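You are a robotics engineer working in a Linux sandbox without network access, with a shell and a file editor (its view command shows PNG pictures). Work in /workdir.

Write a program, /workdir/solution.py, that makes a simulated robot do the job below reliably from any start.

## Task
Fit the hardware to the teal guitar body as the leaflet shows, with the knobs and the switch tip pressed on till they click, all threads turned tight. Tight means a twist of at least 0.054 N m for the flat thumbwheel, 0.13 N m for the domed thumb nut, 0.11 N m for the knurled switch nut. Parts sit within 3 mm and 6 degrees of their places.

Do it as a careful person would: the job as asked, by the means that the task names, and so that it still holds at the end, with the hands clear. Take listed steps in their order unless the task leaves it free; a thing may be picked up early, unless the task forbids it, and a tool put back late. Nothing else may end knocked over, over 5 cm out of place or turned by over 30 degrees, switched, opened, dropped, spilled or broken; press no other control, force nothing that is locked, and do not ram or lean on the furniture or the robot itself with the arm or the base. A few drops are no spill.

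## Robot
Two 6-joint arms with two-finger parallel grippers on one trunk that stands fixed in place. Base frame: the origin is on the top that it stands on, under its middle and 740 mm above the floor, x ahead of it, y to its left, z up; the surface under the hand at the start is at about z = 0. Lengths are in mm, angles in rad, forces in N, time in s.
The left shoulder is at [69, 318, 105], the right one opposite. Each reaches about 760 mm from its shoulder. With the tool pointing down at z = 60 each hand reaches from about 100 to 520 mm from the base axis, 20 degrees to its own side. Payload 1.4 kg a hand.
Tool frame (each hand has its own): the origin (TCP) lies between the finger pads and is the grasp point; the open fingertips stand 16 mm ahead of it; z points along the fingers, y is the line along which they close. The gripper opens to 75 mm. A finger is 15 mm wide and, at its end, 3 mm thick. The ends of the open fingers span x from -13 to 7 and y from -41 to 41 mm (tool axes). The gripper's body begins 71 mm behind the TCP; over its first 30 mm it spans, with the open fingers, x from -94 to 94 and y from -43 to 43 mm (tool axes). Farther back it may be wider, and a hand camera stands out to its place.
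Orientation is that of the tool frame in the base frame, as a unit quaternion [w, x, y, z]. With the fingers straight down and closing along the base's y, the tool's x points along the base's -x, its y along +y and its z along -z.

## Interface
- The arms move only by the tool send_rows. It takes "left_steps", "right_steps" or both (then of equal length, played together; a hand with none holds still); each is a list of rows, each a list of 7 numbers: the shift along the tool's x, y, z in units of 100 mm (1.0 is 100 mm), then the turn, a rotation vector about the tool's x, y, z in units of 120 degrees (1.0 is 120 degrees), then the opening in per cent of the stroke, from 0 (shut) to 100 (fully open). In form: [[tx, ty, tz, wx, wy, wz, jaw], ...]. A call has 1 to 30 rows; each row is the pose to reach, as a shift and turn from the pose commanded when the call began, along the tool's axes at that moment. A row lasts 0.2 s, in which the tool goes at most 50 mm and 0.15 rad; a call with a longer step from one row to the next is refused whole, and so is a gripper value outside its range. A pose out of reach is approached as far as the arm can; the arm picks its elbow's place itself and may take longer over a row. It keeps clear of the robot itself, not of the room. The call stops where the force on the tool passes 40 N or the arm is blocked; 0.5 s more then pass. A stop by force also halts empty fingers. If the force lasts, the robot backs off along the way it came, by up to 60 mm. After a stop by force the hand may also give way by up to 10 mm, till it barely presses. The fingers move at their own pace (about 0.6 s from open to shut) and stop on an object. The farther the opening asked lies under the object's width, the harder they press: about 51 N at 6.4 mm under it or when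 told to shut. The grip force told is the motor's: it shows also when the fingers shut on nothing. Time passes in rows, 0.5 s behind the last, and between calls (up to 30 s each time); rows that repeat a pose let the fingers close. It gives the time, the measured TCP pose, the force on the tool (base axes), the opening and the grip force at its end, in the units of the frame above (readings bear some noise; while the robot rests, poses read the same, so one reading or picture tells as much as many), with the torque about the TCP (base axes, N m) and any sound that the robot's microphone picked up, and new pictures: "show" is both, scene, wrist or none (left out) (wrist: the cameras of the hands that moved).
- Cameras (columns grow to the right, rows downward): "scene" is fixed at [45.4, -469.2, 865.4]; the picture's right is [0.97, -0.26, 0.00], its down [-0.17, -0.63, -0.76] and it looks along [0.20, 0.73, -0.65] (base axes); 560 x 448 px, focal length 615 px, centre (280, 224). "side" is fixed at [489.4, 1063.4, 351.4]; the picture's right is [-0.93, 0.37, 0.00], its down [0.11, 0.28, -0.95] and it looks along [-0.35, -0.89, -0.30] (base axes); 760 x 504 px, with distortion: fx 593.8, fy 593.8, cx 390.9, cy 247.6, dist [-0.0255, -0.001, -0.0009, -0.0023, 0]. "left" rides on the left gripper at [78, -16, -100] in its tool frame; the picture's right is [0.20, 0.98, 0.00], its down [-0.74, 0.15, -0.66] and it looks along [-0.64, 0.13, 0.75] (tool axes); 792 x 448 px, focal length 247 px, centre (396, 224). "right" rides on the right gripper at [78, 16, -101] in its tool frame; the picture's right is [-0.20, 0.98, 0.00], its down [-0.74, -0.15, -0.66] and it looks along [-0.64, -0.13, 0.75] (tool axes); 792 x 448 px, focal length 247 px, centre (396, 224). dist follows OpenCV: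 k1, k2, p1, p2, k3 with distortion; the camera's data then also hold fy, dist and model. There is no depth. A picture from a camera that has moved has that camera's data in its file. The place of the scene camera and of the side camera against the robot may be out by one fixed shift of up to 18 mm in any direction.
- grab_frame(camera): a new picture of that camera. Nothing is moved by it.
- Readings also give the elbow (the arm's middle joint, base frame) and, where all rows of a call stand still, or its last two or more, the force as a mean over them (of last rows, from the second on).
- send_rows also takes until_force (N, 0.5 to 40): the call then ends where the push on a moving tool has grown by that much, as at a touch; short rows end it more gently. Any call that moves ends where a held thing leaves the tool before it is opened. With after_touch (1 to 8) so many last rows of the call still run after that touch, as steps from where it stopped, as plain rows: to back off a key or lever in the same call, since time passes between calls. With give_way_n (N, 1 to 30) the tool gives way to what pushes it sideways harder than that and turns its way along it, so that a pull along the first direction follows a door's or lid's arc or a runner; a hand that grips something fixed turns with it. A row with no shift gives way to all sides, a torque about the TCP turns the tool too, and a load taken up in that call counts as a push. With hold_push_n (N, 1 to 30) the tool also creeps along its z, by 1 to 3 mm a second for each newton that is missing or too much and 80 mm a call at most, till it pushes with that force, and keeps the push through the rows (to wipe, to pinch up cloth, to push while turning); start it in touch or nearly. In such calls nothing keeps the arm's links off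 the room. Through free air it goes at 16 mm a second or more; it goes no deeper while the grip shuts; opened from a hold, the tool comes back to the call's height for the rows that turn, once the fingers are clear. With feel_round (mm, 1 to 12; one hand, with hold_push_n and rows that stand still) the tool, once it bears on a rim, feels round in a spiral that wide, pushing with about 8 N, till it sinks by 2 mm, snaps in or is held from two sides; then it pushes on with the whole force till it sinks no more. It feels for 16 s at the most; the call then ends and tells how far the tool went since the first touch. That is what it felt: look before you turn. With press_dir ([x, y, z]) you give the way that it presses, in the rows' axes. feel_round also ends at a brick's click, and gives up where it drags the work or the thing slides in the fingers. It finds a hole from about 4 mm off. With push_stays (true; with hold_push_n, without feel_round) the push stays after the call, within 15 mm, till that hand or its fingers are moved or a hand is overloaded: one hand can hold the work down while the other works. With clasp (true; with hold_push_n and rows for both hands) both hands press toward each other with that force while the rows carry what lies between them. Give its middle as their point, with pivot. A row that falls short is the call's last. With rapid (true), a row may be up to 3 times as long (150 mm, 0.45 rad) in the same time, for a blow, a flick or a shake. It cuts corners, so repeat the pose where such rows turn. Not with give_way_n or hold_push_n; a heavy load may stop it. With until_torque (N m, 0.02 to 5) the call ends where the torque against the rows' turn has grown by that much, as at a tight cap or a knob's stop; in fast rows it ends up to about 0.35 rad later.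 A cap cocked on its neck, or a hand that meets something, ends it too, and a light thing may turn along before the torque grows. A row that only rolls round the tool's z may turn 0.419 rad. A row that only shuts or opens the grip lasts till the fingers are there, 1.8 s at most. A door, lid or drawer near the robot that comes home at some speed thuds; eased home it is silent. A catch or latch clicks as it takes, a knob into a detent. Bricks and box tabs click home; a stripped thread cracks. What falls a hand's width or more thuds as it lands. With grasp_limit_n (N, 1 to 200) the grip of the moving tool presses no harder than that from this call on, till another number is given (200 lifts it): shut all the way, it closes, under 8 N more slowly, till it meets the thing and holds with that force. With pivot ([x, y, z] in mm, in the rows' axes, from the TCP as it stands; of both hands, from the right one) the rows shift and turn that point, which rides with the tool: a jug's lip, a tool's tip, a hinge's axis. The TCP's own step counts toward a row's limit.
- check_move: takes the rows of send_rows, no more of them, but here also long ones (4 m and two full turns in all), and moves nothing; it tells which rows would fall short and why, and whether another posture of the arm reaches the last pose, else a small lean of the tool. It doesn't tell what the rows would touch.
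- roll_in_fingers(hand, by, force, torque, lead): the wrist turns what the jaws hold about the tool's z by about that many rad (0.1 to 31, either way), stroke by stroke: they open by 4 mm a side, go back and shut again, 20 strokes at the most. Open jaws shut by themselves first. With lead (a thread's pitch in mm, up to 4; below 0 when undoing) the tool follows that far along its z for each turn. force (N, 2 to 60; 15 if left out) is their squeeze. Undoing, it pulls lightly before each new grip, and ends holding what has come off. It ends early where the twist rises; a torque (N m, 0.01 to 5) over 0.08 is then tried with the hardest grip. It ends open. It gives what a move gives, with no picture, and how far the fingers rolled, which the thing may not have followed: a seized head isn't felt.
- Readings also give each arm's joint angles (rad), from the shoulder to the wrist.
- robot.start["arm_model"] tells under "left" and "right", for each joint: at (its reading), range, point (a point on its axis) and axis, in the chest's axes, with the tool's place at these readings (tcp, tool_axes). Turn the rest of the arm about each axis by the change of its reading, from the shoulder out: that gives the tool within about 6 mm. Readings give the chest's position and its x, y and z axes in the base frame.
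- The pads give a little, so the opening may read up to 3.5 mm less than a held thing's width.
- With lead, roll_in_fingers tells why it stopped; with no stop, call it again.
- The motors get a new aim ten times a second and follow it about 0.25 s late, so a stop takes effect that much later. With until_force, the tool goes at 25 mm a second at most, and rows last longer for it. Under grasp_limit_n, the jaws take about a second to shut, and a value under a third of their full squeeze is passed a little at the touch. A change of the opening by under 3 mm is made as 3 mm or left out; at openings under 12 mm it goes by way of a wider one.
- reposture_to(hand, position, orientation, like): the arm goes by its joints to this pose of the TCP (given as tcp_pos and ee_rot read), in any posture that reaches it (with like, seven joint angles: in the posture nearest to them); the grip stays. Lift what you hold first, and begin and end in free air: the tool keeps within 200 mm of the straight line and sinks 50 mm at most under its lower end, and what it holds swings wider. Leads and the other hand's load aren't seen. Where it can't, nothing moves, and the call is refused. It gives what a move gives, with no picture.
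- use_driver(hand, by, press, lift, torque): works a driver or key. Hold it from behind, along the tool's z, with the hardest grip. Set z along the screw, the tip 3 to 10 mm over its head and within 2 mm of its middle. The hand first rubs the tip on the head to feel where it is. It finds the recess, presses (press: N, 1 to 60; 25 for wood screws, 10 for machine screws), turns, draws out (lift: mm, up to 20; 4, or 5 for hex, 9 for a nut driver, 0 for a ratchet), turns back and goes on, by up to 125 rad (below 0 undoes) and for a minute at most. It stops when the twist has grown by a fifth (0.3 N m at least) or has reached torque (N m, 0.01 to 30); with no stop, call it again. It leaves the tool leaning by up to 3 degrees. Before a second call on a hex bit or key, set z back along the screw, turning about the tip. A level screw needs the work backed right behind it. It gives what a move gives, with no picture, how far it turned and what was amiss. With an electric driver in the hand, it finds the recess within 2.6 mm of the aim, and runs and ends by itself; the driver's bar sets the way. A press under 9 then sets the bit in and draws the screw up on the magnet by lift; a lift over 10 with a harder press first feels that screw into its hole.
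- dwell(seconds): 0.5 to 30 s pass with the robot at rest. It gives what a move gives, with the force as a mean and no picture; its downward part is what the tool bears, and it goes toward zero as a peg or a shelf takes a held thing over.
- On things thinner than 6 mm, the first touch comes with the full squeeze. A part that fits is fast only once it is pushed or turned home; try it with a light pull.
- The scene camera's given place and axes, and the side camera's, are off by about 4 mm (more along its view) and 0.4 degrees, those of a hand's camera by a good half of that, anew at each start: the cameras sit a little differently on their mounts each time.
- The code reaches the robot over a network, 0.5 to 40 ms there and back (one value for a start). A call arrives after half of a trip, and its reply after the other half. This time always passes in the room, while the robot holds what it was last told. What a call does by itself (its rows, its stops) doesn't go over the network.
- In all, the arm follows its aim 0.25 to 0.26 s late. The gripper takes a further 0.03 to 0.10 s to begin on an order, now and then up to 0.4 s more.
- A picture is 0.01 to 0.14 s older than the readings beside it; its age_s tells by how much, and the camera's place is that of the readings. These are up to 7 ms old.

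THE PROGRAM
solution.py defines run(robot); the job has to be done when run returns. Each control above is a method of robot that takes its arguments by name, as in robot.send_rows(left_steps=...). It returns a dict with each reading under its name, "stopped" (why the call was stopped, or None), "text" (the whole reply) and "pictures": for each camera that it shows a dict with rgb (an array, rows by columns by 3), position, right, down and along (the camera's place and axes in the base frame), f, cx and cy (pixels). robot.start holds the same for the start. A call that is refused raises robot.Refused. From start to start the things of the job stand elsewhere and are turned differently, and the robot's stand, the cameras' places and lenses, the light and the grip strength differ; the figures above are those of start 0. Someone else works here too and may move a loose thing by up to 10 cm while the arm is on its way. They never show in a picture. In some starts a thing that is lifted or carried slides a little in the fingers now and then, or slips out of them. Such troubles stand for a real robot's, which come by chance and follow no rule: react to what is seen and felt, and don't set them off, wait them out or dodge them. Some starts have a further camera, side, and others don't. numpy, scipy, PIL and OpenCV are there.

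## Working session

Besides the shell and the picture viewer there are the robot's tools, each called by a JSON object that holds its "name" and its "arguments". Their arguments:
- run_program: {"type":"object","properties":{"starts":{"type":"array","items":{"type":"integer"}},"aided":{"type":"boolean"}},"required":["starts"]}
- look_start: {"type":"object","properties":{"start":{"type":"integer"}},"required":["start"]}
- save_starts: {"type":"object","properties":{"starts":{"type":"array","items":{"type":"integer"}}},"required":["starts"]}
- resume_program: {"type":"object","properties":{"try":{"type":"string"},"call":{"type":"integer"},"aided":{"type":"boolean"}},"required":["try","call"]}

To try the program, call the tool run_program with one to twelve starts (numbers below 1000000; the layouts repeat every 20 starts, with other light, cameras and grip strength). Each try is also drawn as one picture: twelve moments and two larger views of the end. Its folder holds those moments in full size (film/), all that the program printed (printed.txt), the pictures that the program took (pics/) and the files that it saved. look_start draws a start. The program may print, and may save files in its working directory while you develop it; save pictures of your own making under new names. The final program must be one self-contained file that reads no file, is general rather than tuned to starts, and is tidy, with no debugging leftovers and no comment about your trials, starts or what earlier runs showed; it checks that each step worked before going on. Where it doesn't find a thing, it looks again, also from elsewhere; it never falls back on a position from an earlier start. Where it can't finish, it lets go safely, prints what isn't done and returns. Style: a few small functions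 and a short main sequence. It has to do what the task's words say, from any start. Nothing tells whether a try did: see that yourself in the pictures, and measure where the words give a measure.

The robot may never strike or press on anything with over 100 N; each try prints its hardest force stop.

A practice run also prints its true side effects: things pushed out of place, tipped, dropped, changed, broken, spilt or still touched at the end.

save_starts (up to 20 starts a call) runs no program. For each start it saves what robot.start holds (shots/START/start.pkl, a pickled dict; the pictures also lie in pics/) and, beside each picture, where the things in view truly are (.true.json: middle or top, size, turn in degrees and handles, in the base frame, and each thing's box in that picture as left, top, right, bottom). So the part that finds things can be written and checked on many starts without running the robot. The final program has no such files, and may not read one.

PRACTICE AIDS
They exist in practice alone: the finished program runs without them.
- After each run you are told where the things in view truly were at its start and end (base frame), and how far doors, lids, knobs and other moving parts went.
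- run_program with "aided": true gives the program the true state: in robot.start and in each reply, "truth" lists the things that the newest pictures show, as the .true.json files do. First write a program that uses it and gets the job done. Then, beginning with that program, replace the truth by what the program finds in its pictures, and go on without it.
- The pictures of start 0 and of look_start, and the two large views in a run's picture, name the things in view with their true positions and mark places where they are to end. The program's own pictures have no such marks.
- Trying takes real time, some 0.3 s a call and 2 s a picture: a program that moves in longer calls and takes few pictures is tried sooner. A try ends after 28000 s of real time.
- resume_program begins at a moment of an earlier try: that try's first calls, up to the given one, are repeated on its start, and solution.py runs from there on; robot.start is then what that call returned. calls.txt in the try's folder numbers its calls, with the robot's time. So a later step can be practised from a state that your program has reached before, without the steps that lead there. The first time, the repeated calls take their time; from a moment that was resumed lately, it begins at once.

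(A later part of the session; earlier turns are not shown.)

```bash
cd /workdir; ls; cp -r src src_v10 2>/dev/null; wc -l src/*.py; cat dev/final.py
```

```text
dev
pics
runs
shots
solution.py
solution_clean_v1.py
src
src_lowcarry
src_v3
src_v4
src_v5
src_v6
src_v7
src_v8
src_v9
start0
view
   98 src/10_geometry.py
  202 src/20_shapes.py
  186 src/30_vision.py
  274 src/40_arm.py
   98 src/50_body.py
  111 src/60_parts.py
  330 src/70_fetch.py
  218 src/80_fit.py
  120 src/90_main.py
 1637 total
# the clean build: the sources without their logging lines
import glob,re,ast
src=''.join(open(f).read() for f in sorted(glob.glob('/workdir/src/[0-9]*.py')))
src=''.join(l for l in src.splitlines(True) if not re.match(r'\s*(log|checkpoint|calibrated)\(',l))
ast.parse(src);assert not re.search(r'(?<![.\w])(log|checkpoint|calibrated|show)\(',src)
open('/workdir/solution.py','w').write(src);print(len(src.splitlines()),'lines, widest',max(map(len,src.splitlines())))
```

```bash
cd /workdir; cat src/10_geometry.py src/20_shapes.py
```

```text
"""Fit the hardware to the teal guitar body, in the order of the leaflet.

Everything is measured with the hand cameras, by fitting the outlines of known
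shapes to the edges in a picture. Lengths are in mm and angles in degrees.
"""
import contextlib
import functools
import itertools
import re
from dataclasses import dataclass, field

import cv2
import numpy as np
from scipy import fft

inv, norm, rad = np.linalg.inv, np.linalg.norm, np.radians


class Trouble(Exception):
    """A step did not work out."""


class Cramped(Trouble):
    """The robot is in its own way."""


class Lost(Exception):
    """The job cannot be finished."""


# ------------------------------------------------------------------ poses

def twist(x):
    """The pose for a shift and a rotation vector (rad)."""
    pose = np.eye(4)
    pose[:3, :3], pose[:3, 3] = cv2.Rodrigues(np.array(x[3:], float))[0], x[:3]
    return pose


def untwist(pose):
    return np.r_[pose[:3, 3], cv2.Rodrigues(np.ascontiguousarray(pose[:3, :3]))[0].ravel()]


def shift(x=0.0, y=0.0, z=0.0):
    return twist([x, y, z, 0, 0, 0])


def turn(degrees, axis=(0, 0, 1)):
    return twist([0, 0, 0, *rad(degrees) * np.array(axis, float)])


def apply(pose, points):
    return np.asarray(points) @ pose[:3, :3].T + pose[:3, 3]


def bearing(vector):
    return np.degrees(np.arctan2(vector[1], vector[0]))


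def tilt(pose):
    """The angle between a pose's z axis and the vertical."""
    return np.degrees(np.arccos(min(1.0, abs(pose[2, 2]))))


def spread(x, y, z, lean, yaw):
    """Standard deviations of a pose."""
    return np.r_[x, y, z, rad([lean, lean, yaw])]


def span(reach, step=0.5):
    return np.arange(-reach, reach + step / 2, step)


def upright(pose):
    return shift(*pose[:3, 3]) @ turn(bearing(pose[:3, 0]))


def leant(degrees):
    """A hand's pose, tipped back toward its camera."""
    return turn(-degrees, (0, 1, 0))


def pointed(hand, way, degrees):
    """A hand's pose, leant about the fingertips so that they point a way."""
    heading = rad(bearing(way))
    return shift(*hand[:3, 3]) @ turn(degrees, (np.sin(heading), -np.cos(heading), 0)) @ shift(*-hand[:3, 3]) @ hand


def poised(hand, height):
    """A hand's pose, raised a little and then drawn back along its fingers."""
    return shift(z=6) @ hand @ shift(z=height - 6)


def line(start, end, step, angle):
    """Poses from one to another, in even steps no longer than so many mm and rad."""
    move = untwist(inv(start) @ end)
    count = int(max(norm(move[:3]) / step, norm(move[3:]) / angle)) + 1
    return [start @ twist(move * k / count) for k in range(1, count + 1)]


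# ------------------------------------------------------------------ shapes
# A shape is a list of convex point sets: solids, and flat marks such as holes.
# A part stands on its origin, with its long side along x.

def disc(radius, z, x=0.0, y=0.0):
    angle = rad(np.arange(0, 360, 12))
    return np.c_[x + radius * np.cos(angle), y + radius * np.sin(angle), np.full(30, z)]


def plate(length, width, z, corner=0.0, x=0.0, y=0.0):
    angle = rad(np.arange(7.5, 360, 15))
    rim = np.c_[np.cos(angle), np.sin(angle)]
    rim = np.sign(rim) * [length / 2 - corner, width / 2 - corner] + corner * rim / rim.max()
    return np.c_[rim + [x, y], np.full(24, z)]


def lathe(profile, x=0.0, y=0.0):
    return np.vstack([disc(radius, z, x, y) for radius, z in profile])


def bar(length, width, foot, top, corner=0.0, bevel=0.0, x=0.0, y=0.0):
    return np.vstack([plate(length - 2 * cut, width - 2 * cut, z, max(corner - cut, 0), x, y)
                      for cut, z in ((0, foot), (0, top - bevel), (bevel, top))])


def peg(radius, foot, top, x, y):
    return lathe([(radius, foot), (radius, top - 1), (radius - 0.8, top)], x, y)


# A hand's frame lies between the fingertips, with z up the fingers and x away from the camera.
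TCP = shift(z=15) @ turn(180, (0, 1, 0))
FINGER_CUTS = [(-6.1, 5.6, -0.1, 3.1, 1.0), (-5.9, 24.7, 0.4, 5.8, 22.9), (-6.2, 76.7, 4.3, 28.8, 79.0)]
GRIPPER = [(x, y, z) for x, z in ((-94, 86), (0, 86), (38, 86), (76, 86), (94, 86), (0, 125), (44, 125), (44, 170))
           for y in span(45, 15)]


def fingers(gap):
    """The lower and upper halves of both fingers."""
    cuts = [np.array([[front, gap / 2 + inner, z], [front, gap / 2 + outer, z], [back, gap / 2 + inner, z]])
            for front, back, inner, outer, z in FINGER_CUTS]
    return [np.vstack(cuts[k:k + 2]) * [1, side, 1] for side in (1, -1) for k in (0, 1)]


def hand_points(gap):
    """Points along the edges of the fingers, and of the gripper's body behind them."""
    corners = np.reshape([(x, side * (gap / 2 + y), z) for side in (1, -1) for front, back, inner, outer, z in FINGER_CUTS
                          for x, y in ((front, inner), (front, outer), (back, inner))], (2, 3, 3, 3))
    edges = [corners[:, k] + share * (corners[:, k + 1] - corners[:, k]) for k in (0, 1) for share in np.arange(8) / 8]
    return np.vstack([np.reshape(edges, (-1, 3)), GRIPPER])


# The body's origin is on its top, in the middle of the cavity next to the bridge.
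# Its edge is rounded off beyond the outline of the flat top.
BODY_HEIGHT, BODY_ROUNDING = 44.0, 5.0
BODY_OUTLINE = np.float32([
    (-80.2, 153.1), (-104.7, 140.2), (-122.5, 123.8), (-134.9, 104.3), (-141.8, 82.3), (-143, 59.6), (-138.5, 36.4),
    (-128.9, 11.4), (-98.7, -46.1), (-95.2, -56.5), (-93, -68.3), (-93.6, -81.4), (-98.2, -96.6), (-112, -129.9),
    (-116.1, -149.2), (-115.6, -165.1), (-111.4, -181.2), (-104.6, -193.7), (-95.2, -202.1), (-88.1, -203.8),
    (-79.3, -201.1), (-72, -193.7), (-65.9, -182.4), (-55.4, -156), (-49.7, -148.9), (-45.1, -146.6),
    (-37.5, -148.9), (-24.6, -160), (-13.7, -163.3), (-1.9, -163.4), (27.8, -159.9), (44.8, -161.2), (49.2, -162.4),
    (56.3, -174.2), (61.2, -187.7), (70.6, -227.5), (75.7, -239), (86.3, -248.2), (93.1, -250.3), (100.7, -248.7),
    (104.6, -245.4), (112.8, -234.5), (119.2, -214.9), (121.9, -190.8), (120.3, -167.5), (114.8, -144.4),
    (99.6, -104), (95.2, -86.4), (95, -71.2), (97.9, -56.8), (104.1, -40.6), (128.7, 7.4), (137.4, 29.7),
    (142.8, 51.2), (144.5, 71.9), (143, 91.4), (138.6, 105.5), (132.8, 111.9), (126.7, 113.2), (101.8, 107),
    (90.1, 105.7), (76.6, 108.3), (63.3, 116), (52.1, 125.5), (32.9, 143.8), (22.4, 152), (11.9, 157.7),
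    (-0.5, 161.6), (-24.5, 163.7), (-52.3, 160.9)])
LEAFLET_FOOT = shift(168, 335, -BODY_HEIGHT)
BRIDGE_CAVITY, NECK_CAVITY, JACK_CAVITY, SWITCH = (0, 0), (0, -76), (-78, -32), (72, -90)
POSTS, STUDS = [(-37, 46), (37, 46)], [(-41, 88), (41, 88)]
NECK_POTS, TAIL_POTS = [(-110, 26), (-80, 58)], [(-116, 84), (-82, 122)]
POTS = NECK_POTS + TAIL_POTS
CAVITIES = [plate(71.4, 39.4, 0, 0, *BRIDGE_CAVITY), plate(71.4, 39.4, 0, 0, *NECK_CAVITY),
            plate(19.4, 41.4, 0, 0, *JACK_CAVITY), plate(44, 45.2, 0, 0, 0, -135.7)]
PEGS = ([peg(1.9, 1.9, 22.7, *at) for at in POSTS] + [lathe([(5.1, 0), (5.1, 1.9)], *at) for at in POSTS]
        + [peg(2.9, 2, 11.8, *at) for at in POTS] + [lathe([(4.7, 0), (4.7, 2)], *at) for at in POTS]
        + [peg(2.8, 0, 21.6, *at) for at in STUDS] + [peg(5.7, 0, 11, *SWITCH), peg(1.8, 11, 26.4, *SWITCH)])


# Least and most brightness, warmth and greenness of a finish, against the bench round it.
GOLD, CHROME = ((-9, -9, 0.07), (9, 9, 9)), ((-1, -9, -9), (9, -0.02, 0.04))
BLACK, CREAM = ((-9, -9, -9), (-0.2, 0.12, 0.05)), ((0.15, -9, -9), (9, 0.07, 0.09))
ORANGE, MIXED = ((-0.5, 0.3, -9), (9, 9, 9)), ((-9, -9, -9), (9, 9, 9))


@dataclass(eq=False)
class Kind:
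    """A kind of part."""
    name: str
    size: tuple     # length, width and height
    finish: tuple
    solids: list    # the outlines that a camera can rely on
    marks: list     # holes and other flat outlines on them
    face: list      # its level outlines as seen from above, all at about one height
    grip: float = 0     # the height at which the fingertips hold it
    tipped: float = 0   # how far it has fallen over

    shape = property(lambda self: self.solids + self.marks)
    round = property(lambda self: self.size[0] == self.size[1])
    small = property(lambda self: self.size[0] < 40)

    def footprint(self, margin=0.0, z=0.0):
        length, width = np.add(self.size[:2], 2 * margin)
        return plate(length, width, z, width / 2 if self.round else max(margin, 0) + 2)

    def volume(self):
        return np.vstack([self.footprint(), self.footprint(0, self.size[2])])

    def on_edge(self):
        """The pose on an edge from which it topples toward standing: over an end if it is small, else over a side."""
        pose = turn(70, (0, 1, 0)) if self.small else turn(min(bearing(self.size[:0:-1]) + 14, 66), (1, 0, 0))
        return shift(z=-apply(pose, self.volume())[:, 2].min()) @ pose


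def poles(z):
    return [disc(2.6, z, x, y) for x in range(-25, 26, 10) for y in (-9, 9)]


def holes(radius, z, apart):
    return [disc(radius, z, x) for x in (-apart / 2, apart / 2)]


def knob(name, finish):
    return Kind(name, (23.6, 23.6, 16), finish, [lathe([(11.8, 0), (11.8, 13), (11.4, 15)])], [disc(7.1, 16)],
                [disc(11.6, 15), disc(7.1, 15)])


BOBBINS = [bar(68, 18.6, 2.5, 25.3, 8.7, 0.5, 0, y) for y in (-9.2, 9.2)]
JACK = Kind('jack plate', (55, 28, 18), CHROME, [bar(55, 27.5, 12, 14.5, 12.3, 0.6), plate(54, 26.5, 14.5, 11.8)],
            [disc(3, 18)], [plate(55, 27.3, 14.3, 12.3), disc(3, 14.3)], grip=10)
GOLD_PICKUP = Kind('gold pickup', (70, 38, 26), GOLD, [bar(70, 37.8, 0, 25, 2.6, 1.5)], poles(25.3),
                   [plate(69, 37, 25, 2), *poles(25)], grip=14)
BLACK_PICKUP = Kind('black pickup', (70, 38, 26), BLACK, [bar(69.6, 37.6, 0, 2.5, 1.5), *BOBBINS], poles(25.7),
                    [plate(68, 37, 25.4, 8.7), *poles(25.4)], grip=14)
WASHER = Kind('washer', (34, 34, 4), CREAM, [lathe([(17.1, 0), (17.1, 4)])], [disc(6.2, 4)], [disc(17, 4), disc(6.2, 4)])
WHEEL = Kind('thumbwheel', (21, 21, 6), GOLD, [lathe([(10.6, 0), (10.6, 5.2), (10, 5.8)])], [disc(2.2, 5.8), disc(10.3, 5.7)],
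             [disc(10.5, 5.6), disc(2.1, 5.6)])
RING = Kind('ring', (90, 48, 8), CREAM, [bar(90, 47.8, 0, 7.6, 1.3)], [plate(71.5, 39.3, 7.6)],
            [plate(90, 48, 7.6, 1.3), plate(71.5, 39.3, 7.6)])
NUT = Kind('switch nut', (19.5, 19.5, 6), BLACK, [lathe([(9.7, 0), (9.7, 5.8)])], [], [disc(9.7, 3), disc(5.6, 3)])
TAILPIECE = Kind('tailpiece', (102, 18, 14), CHROME, [bar(102, 18, 11.5, 14, 7, 2.4)], holes(3.3, 14, 82),
                 [plate(101, 17, 13.5, 7), *holes(3.3, 13.5, 82)])
BRIDGE = Kind('bridge', (90, 14, 13), GOLD, [bar(90, 13.8, 0, 10, 6, 1)], holes(2.3, 10, 74),
              [plate(90, 14, 10, 6), *holes(2.3, 10, 74)])
TIP = Kind('switch tip', (10.4, 10.4, 16), CREAM, [lathe([(5.2, 0), (5.2, 13.2), (3.5, 16)])], [], [disc(5.2, 13)])
DOME = Kind('domed nut', (18, 18, 13), CHROME, [lathe([(9, 0), (9, 9.3)]), lathe([(9, 9.3), (8, 10.6), (5.5, 12), (0.5, 13)])],
            [], [disc(9, 9.5)])
ORANGE_KNOB, BLACK_KNOB = knob('orange knob', ORANGE), knob('black knob', BLACK)


def fallen(kind, degrees, solids=None, marks=(), finish=None):
    """The kind of thing that a part is when it has fallen over."""
    solids, rest = solids or kind.solids, turn(-degrees, (0, 1, 0) if kind.small else (1, 0, 0))
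    corners = apply(rest, np.vstack(solids))
    length, width, height = size = tuple(np.ceil(np.ptp(corners, axis=0) - 0.1))
    rest = shift(*-corners.min(0) - [length / 2, width / 2, 0]) @ rest
    solids, marks = ([apply(rest, points) for points in shape] for shape in (solids, marks))
    face = plate(length, width, height / 2 if kind.small and degrees < 180 else height, width / 2 if length == width else 2)
    return Kind(kind.name, size, finish or kind.finish, solids, marks, [face, *marks], 0 if kind.small else height / 2 - 1, degrees)


FALLEN = [fallen(JACK, 67, [*JACK.solids, bar(40.7, 18.7, 0, 12, 1)], finish=MIXED),
          fallen(GOLD_PICKUP, 90), fallen(GOLD_PICKUP, 180),
          fallen(BLACK_PICKUP, 90, finish=MIXED), fallen(BLACK_PICKUP, 180, finish=GOLD),
          fallen(TAILPIECE, 90, [bar(102, 18, 0, 14, 7, 2.4)]), fallen(BRIDGE, 90, [*BRIDGE.solids, bar(62, 7, 10, 13)]),
          *[fallen(kind, 90) for kind in (WHEEL, TIP, DOME, ORANGE_KNOB, BLACK_KNOB)], fallen(TIP, 180, marks=[disc(2, 0)]),
          fallen(DOME, 180, [lathe([(9, 0), (9, 1)]), disc(0.1, 13)], [disc(2.9, 0)], MIXED),
          *[fallen(kind, 180, marks=[disc(3.1, 0)]) for kind in (ORANGE_KNOB, BLACK_KNOB)]]


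@dataclass(eq=False)
class Step:
    """A part and its place on the body."""
    kind: Kind
    at: tuple
    entry: float        # the height of its foot where it meets its peg or rim
    seat: float         # and where it is home
    yaw: float = 0
    torque: float = 0   # N m that make its thread tight
    clicks: bool = False

    starts_on_top = property(lambda self: self.kind in (NUT, DOME))

    def pose(self, height):
        return shift(*self.at, height) @ turn(self.yaw)


LEAFLET = [Step(JACK, JACK_CAVITY, 0, -12.3, yaw=90), Step(GOLD_PICKUP, BRIDGE_CAVITY, 0, -12.5),
           Step(BLACK_PICKUP, NECK_CAVITY, 0, -12.5),
           Step(WASHER, SWITCH, 11, 0), *[Step(WHEEL, at, 22.7, 1.9, torque=0.054) for at in POSTS],
           *[Step(RING, at, 10, 0) for at in (BRIDGE_CAVITY, NECK_CAVITY)],
           Step(NUT, SWITCH, 11, 4, torque=0.11), Step(TAILPIECE, (0, 88), 21.6, 0), Step(BRIDGE, (0, 46), 22.7, 7.7),
           Step(TIP, SWITCH, 26.4, 15, clicks=True), *[Step(DOME, at, 21.6, 14, torque=0.13) for at in STUDS],
           *[Step(ORANGE_KNOB, at, 11.8, 1, clicks=True) for at in NECK_POTS],
           *[Step(BLACK_KNOB, at, 11.8, 1, clicks=True) for at in TAIL_POTS]]
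KINDS = list({step.kind: None for step in LEAFLET})


def rests_of(kind):
    """A kind of part, upright and in the other ways in which it can lie."""
    return [other for other in KINDS + FALLEN if other.name == kind.name]
```

```bash
cd /workdir; cat src/30_vision.py src/40_arm.py
```

```text
# ------------------------------------------------------------------ fitting shapes to pictures

def teal(colour):
    return (colour[..., 1] - colour[..., 0]) / (colour[..., 1] + colour[..., 0] + 20)


def sample(image, pixels):
    grid = np.asarray(pixels, np.float32).reshape(-1, np.shape(pixels)[-2], 2)
    values = cv2.remap(image, grid, None, cv2.INTER_LINEAR, borderMode=cv2.BORDER_REPLICATE)
    return values.reshape(np.shape(pixels)[:-1] + image.shape[2:])


def tones(colour):
    """Brightness, warmth (red to blue) and greenness of colours, as logarithms."""
    mix = np.float32([[0.3, 0.5, 0.2], [1, 0, -1], [-0.5, 1, -0.5]])
    return np.log(colour + np.float32(12)) @ mix.T


def grain(image, faint):
    """The direction of the edges in an image, as complex numbers of twice its angle and a size up to 1."""
    down, across = (cv2.Sobel(image, cv2.CV_32F, *order, scale=1 / 8).reshape(*image.shape[:2], -1)
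                    for order in ((0, 1), (1, 0)))
    return ((across + 1j * down) ** 2).sum(2) / ((across ** 2 + down ** 2).sum(2) + faint ** 2)


def colour_grain(image):
    return grain(tones(image) * np.float32([1, 1.5, 1.5]), 0.025)


@dataclass
class Fit:
    pose: np.ndarray        # in the camera's frame
    weight: np.ndarray      # what the edges tell about a twist of that pose
    edges: int              # points of the outline that lie on an edge
    support: float          # their share of the visible outline


class View:
    """A picture of a hand camera, with the pose of the camera."""

    def __init__(self, picture, arm):
        self.image = cv2.GaussianBlur(picture['rgb'].astype(np.float32), (0, 0), 0.6)
        self.focal, self.centre = picture['f'], np.array([picture['cx'], picture['cy']]) - 0.5
        self.joints, self.gap, self.camera = arm.joints, arm.gap, arm.hand @ arm.mount
        self.hidden = np.zeros(self.image.shape[:2], np.uint8)
        self.hidden[300:, 170:620] = 1
        self.hide(fingers(self.gap), inv(arm.mount))

    def grain(self):
        lines = colour_grain(self.image)
        return np.dstack([lines.real, lines.imag])

    def bench_tones(self):
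        colours = tones(self.image[:200:4, ::4]).reshape(-1, 3)
        wooden = (colours[:, 1] > 0.1) & (colours[:, 2] < 0.1)
        return np.median(colours[wooden] if wooden.any() else colours, axis=0)

    def project(self, pose, points):
        points = apply(pose, points)
        return points[..., :2] / np.maximum(points[..., 2:], 5) * self.focal + self.centre

    def hull(self, pose, points):
        return cv2.convexHull(np.round(self.project(pose, points)).astype(np.int32))

    def hide(self, shape, pose):
        for solid in shape:
            cv2.fillConvexPoly(self.hidden, self.hull(pose, solid), 1)
            cv2.polylines(self.hidden, [self.hull(pose, solid)], True, 1, 5)

    def shows(self, pixels):
        inside = ((pixels > 3) & (pixels < np.array(self.hidden.shape[::-1]) - 4)).all(-1)
        column, row = np.moveaxis(np.where(inside[..., None], pixels + 0.5, 0).astype(int), -1, 0)
        return inside & (self.hidden[row, column] == 0)

    def rim(self, pose):
        """Points at which the sight passes over the body's far edge, and their outward normals in the picture."""
        sides = np.roll(BODY_OUTLINE, -1, 0) - BODY_OUTLINE
        k, share = np.array([(k, at / length) for k, length in enumerate(norm(sides, axis=1))
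                             for at in np.arange(1.5, length, 3)]).T
        along = np.c_[sides, 0 * sides[:, 0]][k.astype(int)]
        centres = np.c_[BODY_OUTLINE[k.astype(int)], 0 * k - BODY_ROUNDING - 0.25] + share[:, None] * along
        outward = np.cross(along, inv(pose)[:3, 3] - centres)
        outward /= norm(outward, axis=1)[:, None]
        points, normals = centres + BODY_ROUNDING * outward, outward @ pose[:2, :3].T
        far = (outward[:, 2] > 0.05) & (apply(pose, points)[:, 2] > 30)
        return np.c_[points, normals / norm(normals, axis=1)[:, None], 0 * k][far]

    def outline(self, shape, pose, screens=(), of_body=False):
        """Visible points on a shape's outlines, and their outward normals in the picture."""
        heights = np.full(self.hidden.shape, -1e3, np.float32)
        for solid in sorted([*shape, *screens], key=lambda points: points[:, 2].max()):
            if np.ptp(solid[:, 2]) > 0 and apply(pose, solid)[:, 2].min() > 10:
                cv2.fillConvexPoly(heights, self.hull(pose, solid), solid[:, 2].max())
        found = [self.rim(pose) if of_body else np.zeros((0, 6))]
        for solid in shape:
            if apply(pose, solid)[:, 2].min() > 10:
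                pixels = self.project(pose, solid)
                start = cv2.convexHull(pixels.astype(np.float32), returnPoints=False).ravel()
                end = np.roll(start, -1)
                side = pixels[end] - pixels[start]
                length = norm(side, axis=1) + 1e-9
                along = np.arange(1, min(length.sum(), 3000), 2.0)
                k = np.searchsorted(np.cumsum(length), along)
                share = 1 - (np.cumsum(length)[k] - along) / length[k]
                points = solid[start[k]] + share[:, None] * (solid[end[k]] - solid[start[k]])
                normals = side[k, ::-1] * [1, -1] / length[k, None]
                found.append(np.c_[points, normals, np.full(len(k), solid[:, 2].max())])
        points, normals, top = np.split(np.vstack(found), [3, 5], axis=1)
        pixels = self.project(pose, points)
        seen = np.flatnonzero(self.shows(pixels))
        outer, inner = (heights[tuple(np.round(pixels[seen] + step * normals[seen]).astype(int).T[::-1])]
                        for step in (2.5, -1.5))
        seen = seen[(outer < points[seen, 2] + 0.5) & (inner < top[seen, 0] + 0.1)]
        return points[seen], normals[seen]

    def edges(self, pixels, normals, reach, on_teal):
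        """How far along each normal the likeliest edge lies, and how strong it is."""
        steps = np.arange(-reach - 3, reach + 3.1, 0.5)
        line, across = pixels[:, None] + steps[:, None] * normals[:, None], normals[:, None, ::-1] * [1, -1]
        colours = sum(sample(self.image, line + side * across) for side in (-1, 0, 1)) / 3
        slope = norm(colours[:, 6:-4] - colours[:, 4:-6], axis=2)
        inner, outer, steps = colours[:, 1:-9], colours[:, 9:-1], steps[5:-5]
        strength = slope / np.sqrt(20 + (inner + outer).mean(2) / 2)
        inner, outer = teal(inner[on_teal]), teal(outer[on_teal])
        strength[on_teal] *= np.clip([(outer - inner) / 0.15, outer / 0.1 + 0.5, (0.12 - inner) / 0.1], 0, 1).prod(0)
        peaks = (slope[:, 1:-1] >= slope[:, 2:]) & (slope[:, 1:-1] > slope[:, :-2])
        strength = strength[:, 1:-1] * peaks * np.exp(-(steps[1:-1] / reach) ** 2)
        row, best = np.arange(len(pixels)), strength.argmax(1)
        left, middle, right = (slope[row, best + k] for k in range(3))
        return steps[best + 1] + 0.25 * (left - right) / np.minimum(left - 2 * middle + right, -1e-6), strength[row, best]

    def fit(self, shape, guess, doubt, reaches=(4, 3, 2, 2), screens=(), of_body=False, start=None):
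        """Move a shape from a guessed pose, no further than doubt suggests, onto the picture's edges."""
        pose = guess if start is None else start
        for reach in reaches:
            points, normals = self.outline(shape, pose, screens, of_body)
            if len(points) < 6:
                return Fit(pose, np.zeros((6, 6)), 0, 0.0)
            pixels = self.project(pose, points)
            offset, strength = self.edges(pixels, normals, reach, of_body & (points[:, 2] >= 0))
            goal, trust = (pixels * normals).sum(1) + offset, np.clip(strength / 0.6 - 0.5, 0, 1)
            for _ in range(3):
                seen = apply(pose, points)
                error = goal - (self.project(pose, points) * normals).sum(1)
                pull = np.c_[normals, -(normals * seen[:, :2]).sum(1) / seen[:, 2]] * self.focal / seen[:, 2:]
                pull = pull @ pose[:3, :3]
                slopes = np.c_[pull, np.cross(points, pull)]
                weights = trust / (1 + (4 * error / reach) ** 2) / (reach / 2) ** 2
                weight = slopes.T @ (slopes * weights[:, None])
                away = untwist(inv(guess) @ pose) / doubt ** 2
                pose = pose @ twist(np.linalg.solve(weight + np.diag(doubt ** -2), slopes.T @ (weights * error) - away))
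        hits = trust * (abs(error) < 0.9)
        return Fit(pose, weight, int(hits.sum()), hits.mean())

    def agreement(self, shape, pose, screens=()):
        """How well the picture's edges run along each point of a shape's outlines, from -1 to 1."""
        points, normals = self.outline(shape, pose, screens)
        if len(points) < 4:
            return np.zeros(1)
        pixels, expected = self.project(pose, points), (normals @ [1, -1j]) ** 2
        return np.max([(sample(self.grain, pixels + side * normals) @ [1, 1j] * expected).real for side in (-0.5, 0.5)], 0)

    def snap(self, kind, pose, xs, ys):
        """A part's pose, shifted within its own plane to where its outlines best match the picture."""
        points, normals = self.outline(kind.shape, pose)
        if len(points) < 4:
            return pose
        shifts = np.array(list(itertools.product(xs, ys, [0])))
        pixels = self.project(pose, points + shifts[:, None])
        match = (sample(self.grain, pixels) @ [1, 1j] * (normals @ [1, -1j]) ** 2).real * self.shows(pixels)
        return pose @ shift(*shifts[match.mean(1).argmax()])

    def likeness(self, kind, pose):
        """How much a part at a pose looks like the picture, up to 1."""
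        whole = self.agreement(kind.shape, pose).mean()
        return min(whole, self.agreement(kind.marks, pose, kind.solids).mean() + 0.25) if kind.marks else whole

    def from_above(self, plane, xs, ys):
        """The picture, redrawn on a grid in a plane; and where that is seen."""
        grid = np.stack(np.broadcast_arrays(xs[:, None], ys[None], 0), -1)
        pixels = self.project(inv(self.camera) @ plane, grid)
        return sample(self.image, pixels), self.shows(pixels)


# ------------------------------------------------------------------ arms

JOINTS = [0, 1, 3, 4, 5, 6]
STROKE = 75.0
ROW_UNITS = np.r_[[100] * 3, rad([120] * 3)]
TRAVEL_HEIGHT, HOVER = 110.0, 36.0
SWING_RADIUS = 430.0    # within which a hand and its load pass clear of the leaflet
BERTH = 12.0
LEAST_BEND = 0.55       # rad; with a straighter elbow the hand wanders
PARKING = {'left': 40, 'right': 0}
LINK_MASSES = np.array([0, 1.5, 1.0, 0.5, 0.4, 0.8])
# Joint offsets, sag per N m, the hand's seat and the arm's foot, as far as they are likely to be off.
LIKELY_ERRORS = np.r_[rad([2] * 6), rad([0.3] * 6), spread(0.5, 0.5, 0.5, 0.3, 0.3), spread(0.5, 0.5, 0.5, 0.1, 0.1)]


def squared(pose):
    """The pose with exactly square axes."""
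    left, _, right = np.linalg.svd(pose[:3, :3])
    return np.block([[left @ right, pose[:3, 3:]], [pose[3]]])


class Arm:
    """One arm. Its poses are true ones: the errors of its readings are allowed for."""

    def __init__(self, robot, side):
        self.robot, self.side, self.reply = robot, side, robot.start
        model, chest = robot.start['arm_model'][side], np.array(robot.start['chest position'])
        self.zero, self.limits, self.pivots, self.axes = (np.array(model[key], float)[JOINTS]
                                                          for key in ('at', 'range', 'point', 'axis'))
        self.pivots += chest
        self.limits[2, 0] = LEAST_BEND
        self.flange = shift(*model['tcp'] + chest)
        self.flange[:3, :3] = np.transpose(model['tool_axes'])
        self.flange = squared(self.flange) @ inv(TCP)
        picture = robot.start['pictures'][side]
        camera = shift(*picture['position'])
        camera[:3, :3] = np.c_[picture['right'], picture['down'], picture['along']]
        self.mount = inv(self.reading) @ squared(camera)
        self.errors = np.zeros(len(LIKELY_ERRORS))
        self.opening, self.partner, self.clicked = STROKE, None, False
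        self.table = 0.0    # the height at which its fingertips meet the bench
        self.load = None    # the part that it holds, in the hand's frame
        self.taken = None   # the pose in which it took that

    joints = property(lambda self: np.array(self.reply[self.side + '_joint angles'])[JOINTS])
    gap = property(lambda self: self.reply[self.side + '_finger_gap'])
    force = property(lambda self: np.array(self.reply[self.side + '_contact_force']))
    reading = property(lambda self: self.chain(self.joints)[0])
    hand = property(lambda self: self.hand_at(self.joints))
    foot = property(lambda self: self.pivots[0, :2])

    def chain(self, joints):
        """The hand's pose, the joints' axes and points on them, as the robot reckons them."""
        pose, axes, pivots = np.eye(4), [], []
        for angle, axis, pivot in zip(joints - self.zero, self.axes, self.pivots):
            axes.append(pose[:3, :3] @ axis)
            pivots.append(apply(pose, pivot))
            step = twist([0, 0, 0, *axis * angle])
            step[:3, 3] = pivot - step[:3, :3] @ pivot
            pose = pose @ step
        return pose @ self.flange, np.array(axes), np.array(pivots)

    def hand_at(self, joints):
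        offsets, sag, seat, foot = self.errors.reshape(4, 6)
        pose, axes, pivots = self.chain(joints)
        centres = (pivots + np.vstack([pivots[1:], apply(pose, [-10, 0, 75])])) / 2
        levers = np.triu(np.ones((6, 6))) * LINK_MASSES
        moments = levers @ centres - levers.sum(1)[:, None] * pivots
        torques = (axes * np.cross(moments, [0, 0, -9.81e-3])).sum(1)
        pose = self.chain(joints + offsets + sag * torques)[0] @ twist(seat)
        return shift(*self.foot) @ twist(foot) @ shift(*-self.foot) @ pose

    def joints_for(self, goal, margin=0.0):
        """Joint readings that put the hand at a pose, or None if it is out of reach."""
        if norm(goal[:2, 3] - self.foot) > 680:
            return None
        out = bearing(goal[:2, 3] - self.foot)
        roll = (bearing(goal[:3, 0]) - out + 180) % 360 - 180
        joints = np.array([rad(out) * self.axes[0, 2], 0.5, 1.4, 1.2, 1.57, rad(roll) * np.sign(self.axes[5, 2])])
        for _ in range(25):
            pose, (_, axes, pivots) = self.hand_at(joints), self.chain(joints)
            error = np.r_[goal[:3, 3] - pose[:3, 3], 200 * untwist(goal @ inv(pose))[3:]]
            if norm(error) < 0.05:
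                inside = (joints > self.limits[:, 0] + margin) & (joints < self.limits[:, 1] - margin)
                return joints if inside.all() else None
            slopes = np.c_[np.cross(axes, pose[:3, 3] - pivots), 200 * axes].T
            step = np.linalg.solve(slopes.T @ slopes + 10 * np.eye(6), slopes.T @ error)
            joints = joints + step / max(1, abs(step).max() / 0.4)
        return None

    def underside(self, goal, opening):
        """Points on the hand at a pose, and under its wrist."""
        wrist = [disc(35, z - 42, x, y)[::5] for x, y, z in self.chain(self.solve(goal))[2][3:]]
        return np.vstack([apply(goal, hand_points(opening)), *wrist])

    def to_robot(self, pose):
        """The way from a pose to the nearest thing of the robot's that stands on the bench."""
        return min((foot - pose[:2, 3] for foot in (self.foot, self.partner.foot, np.zeros(2))), key=norm)

    def rows(self, start, poses):
        moves = [np.zeros(6)]
        for pose in poses:
            move = untwist(inv(start @ TCP) @ pose @ TCP)
            if norm(move[3:] - moves[-1][3:]) > np.pi:
                move[3:] *= 1 - 2 * np.pi / norm(move[3:])
            moves.append(move)
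        return [[*map(float, move / ROW_UNITS), self.opening / STROKE * 100] for move in moves[1:]]

    def play(self, waypoints, step=47, **options):
        """Command straight lines through poses, given as the robot reckons them, in rows no longer than step.
        The arm keeps its present lag."""
        poses = [self.reading]
        for waypoint in waypoints:
            poses += line(poses[-1], waypoint, step, 0.42 if options.get('rapid') else 0.14)
        for first in range(0, len(poses) - 1, 30):
            rows = self.rows(poses[first], poses[first + 1:first + 31])
            try:
                self.reply = self.robot.send_rows(**{self.side + '_steps': rows}, **options)
            except self.robot.Refused as refusal:
                raise Trouble(f'a move was refused: {refusal}')
            self.clicked |= any(sound in self.reply['text'] for sound in ('snap', 'click'))
            if self.reply['stopped'] and 'until_torque' in options and 'torque' in self.reply['stopped']:
                return
            if self.reply['stopped']:
                raise Trouble(f"the {self.side} hand {self.reply['stopped']}")
            if 'would meet' in self.reply['text'] and norm((self.reading - poses[:first + 31][-1])[:3, 3]) > 12:
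                raise Cramped(f'the robot is in the way of its {self.side} hand')

    def solve(self, goal):
        joints = self.joints_for(goal, -0.2)
        if joints is None:
            raise Trouble('a pose is out of reach')
        return joints

    def reckoned(self, goal):
        return self.chain(self.solve(goal))[0]

    def move(self, *goals, step=30, **options):
        """Go through poses in straight lines."""
        self.play([self.reckoned(goal) for goal in goals], step, **options)

    def slant(self, goal):
        """A small turn of every joint that raises the hand 9 mm over a pose, and tilts it as little as that allows."""
        joints = self.solve(goal)
        pose, axes, pivots = self.chain(joints)
        tilts = np.array(list(itertools.product(span(4), repeat=3)))
        slopes = np.c_[np.cross(axes, pose[:3, 3] - pivots), axes].T
        turns = np.linalg.solve(slopes, np.c_[np.zeros_like(tilts) + [0, 0, 9], rad(tilts)].T).T
        beyond = np.maximum(self.limits[:, 0] - joints - 3 * turns, joints + 3 * turns - self.limits[:, 1]).max(1)
        merit = np.minimum(np.degrees(abs(turns)).min(1), 0.8) - norm(tilts, axis=1) / 20 - 9 * np.maximum(beyond + 0.02, 0)
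        return turns[merit.argmax()]

    def steer(self, aim, sight):
        """Come down on a pose from above. Every joint keeps turning one way, so that its friction stays the same,
        and the aim is corrected by sight on the way."""
        slant = self.slant(aim())
        self.swing(self.solve(aim()) + 3 * slant)
        for share, rows in ((2, 2), (1, 4), (0.35, 4), (0, 3)):
            route = np.linspace(self.joints, self.solve(aim()) + share * slant, rows + 1)
            self.play([self.chain(joints)[0] for joints in route[1:]])
            if 0 < share < 2:
                sight()
        log('    off', show(inv(aim()) @ self.hand))

    def berth(self, goal):
        """How far the hand stays from meeting the robot itself if it comes down on a pose: BERTH at most,
        and minus infinity if it cannot get there."""
        way, stages = self.to_robot(goal) / norm(self.to_robot(goal)), []
        for nearer, height in ((0, HOVER), (0, 6), (0, 0), (BERTH / 3, 0), (BERTH / 1.5, 0), (BERTH, 0)):
            pose = shift(*nearer * way) @ (poised(goal, height) if height else goal)
            stages.append(self.joints_for(pose, 0 if nearer else 0.04))
            if stages[-1] is None:
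                return -np.inf
        if not self.partner.load:
            self.partner.park()
        try:
            route = [*np.linspace(self.over(self.hand), self.over(goal), 6), *stages]
            rows = self.rows(self.reading, [self.chain(joints)[0] for joints in route])
            text = self.robot.check_move(**{self.side + '_steps': rows})['text']
        except (Trouble, self.robot.Refused):
            return -np.inf
        short = re.search(r'short: row (\d+)', text)
        if not short or 'the other arm' in text and self.partner.load:
            return BERTH
        return {10: 0, 11: BERTH / 3, 12: BERTH / 1.5}.get(int(short[1]), -np.inf)

    def set_fingers(self, opening):
        self.opening = opening
        self.play([self.reading])

    def get_ready(self, opening):
        self.rise()
        self.set_fingers(opening)

    def bearing_down(self, force):
        return dict(hold_push_n=force, press_dir=(-(self.hand @ TCP)[2, :3]).tolist())

    def press(self, force, rows):
        """Sink till the hand bears down with a force."""
        self.play([self.reading] * rows, **self.bearing_down(force))

    def swing(self, joints):
        """Go by the joints, without dipping on the way."""
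        start, poses = self.joints, [self.reading]
        low, high = self.chain(start)[0], self.chain(joints)[0]
        route = []
        for share in np.linspace(0, 1, 121)[1:]:
            between = start + share * (joints - start)
            pose = self.chain(between)[0]
            dip = low[2, 3] + share * (high[2, 3] - low[2, 3]) - pose[2, 3]
            between[1] -= max(dip, 0) / max(norm(pose[:2, 3] - self.foot), 150)
            route.append(self.chain(between)[0])
        for pose, following in zip(route, route[1:]):
            if len(line(poses[-1], following, 24 if self.load else 45, 0.138)) > 1:
                poses.append(pose)
        self.play(poses[1:] + [high])

    def lift(self, height):
        """Draw the hand back along its fingers, as far as the robot itself leaves room."""
        with contextlib.suppress(Cramped):
            self.swing(self.aloft(self.hand @ shift(z=height)))

    def rise(self):
        """Go up to the height for travelling; and away from the robot itself, if that is in the way."""
        with contextlib.suppress(Trouble):
            if self.hand[2, 3] < HOVER - 10:
                self.lift(HOVER - self.hand[2, 3])
        try:
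            if self.hand[2, 3] < TRAVEL_HEIGHT - 10:
                self.swing(self.over(self.hand))
        except Cramped:
            way = self.to_robot(self.hand)
            self.swing(self.over(shift(*-100 * way / norm(way)) @ self.hand))

    def park(self):
        """Leave the middle of the bench to the other arm."""
        if (PARKING[self.side] - bearing(self.hand[:2, 3] - self.foot)) * np.sign(self.foot[1]) > 10:
            self.cross(self.aloft(shift(*self.foot, TRAVEL_HEIGHT) @ turn(PARKING[self.side]) @ shift(280)))

    def travel(self, joints):
        """Go through free air, with the other arm out of the way."""
        self.partner.park()
        self.cross(joints)

    def cross(self, joints):
        """Rise and swing across the bench, drawn in if it is a long way round."""
        self.rise()
        if abs(joints[0] - self.joints[0]) > 0.15:
            for pose in (self.hand, self.hand_at(joints)):
                out = pose[:2, 3] - self.foot
                if norm(out) > SWING_RADIUS + 35:
                    self.swing(self.aloft(shift(*out * (SWING_RADIUS / norm(out) - 1)) @ pose))
        self.swing(joints)

    def over(self, goal):
        """Joints for travelling over a pose, or beside it if it is close to the arm's foot."""
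        out = goal[:2, 3] - self.foot
        return self.aloft(shift(*out * max(0, 200 / norm(out) - 1), TRAVEL_HEIGHT - goal[2, 3]) @ goal)

    def go_over(self, goal):
        self.travel(self.over(goal))

    def aloft(self, goal):
        """Joints that hold the hand at a pose, leaning and rolling as much as that takes."""
        for pose, lean in itertools.product((goal, upright(goal)), [*range(0, 60, 4), *range(-4, -30, -4)]):
            joints = self.joints_for(pointed(pose, goal[:2, 3] - self.foot, lean), np.r_[[0.04] * 5, -2])
            if joints is not None:
                return np.clip(joints, self.limits[:, 0] + 0.04, self.limits[:, 1] - 0.04)
        raise Trouble('a pose is out of reach')

    def look(self):
        return View(self.robot.grab_frame(camera=self.side)['pictures'][self.side], self)
```

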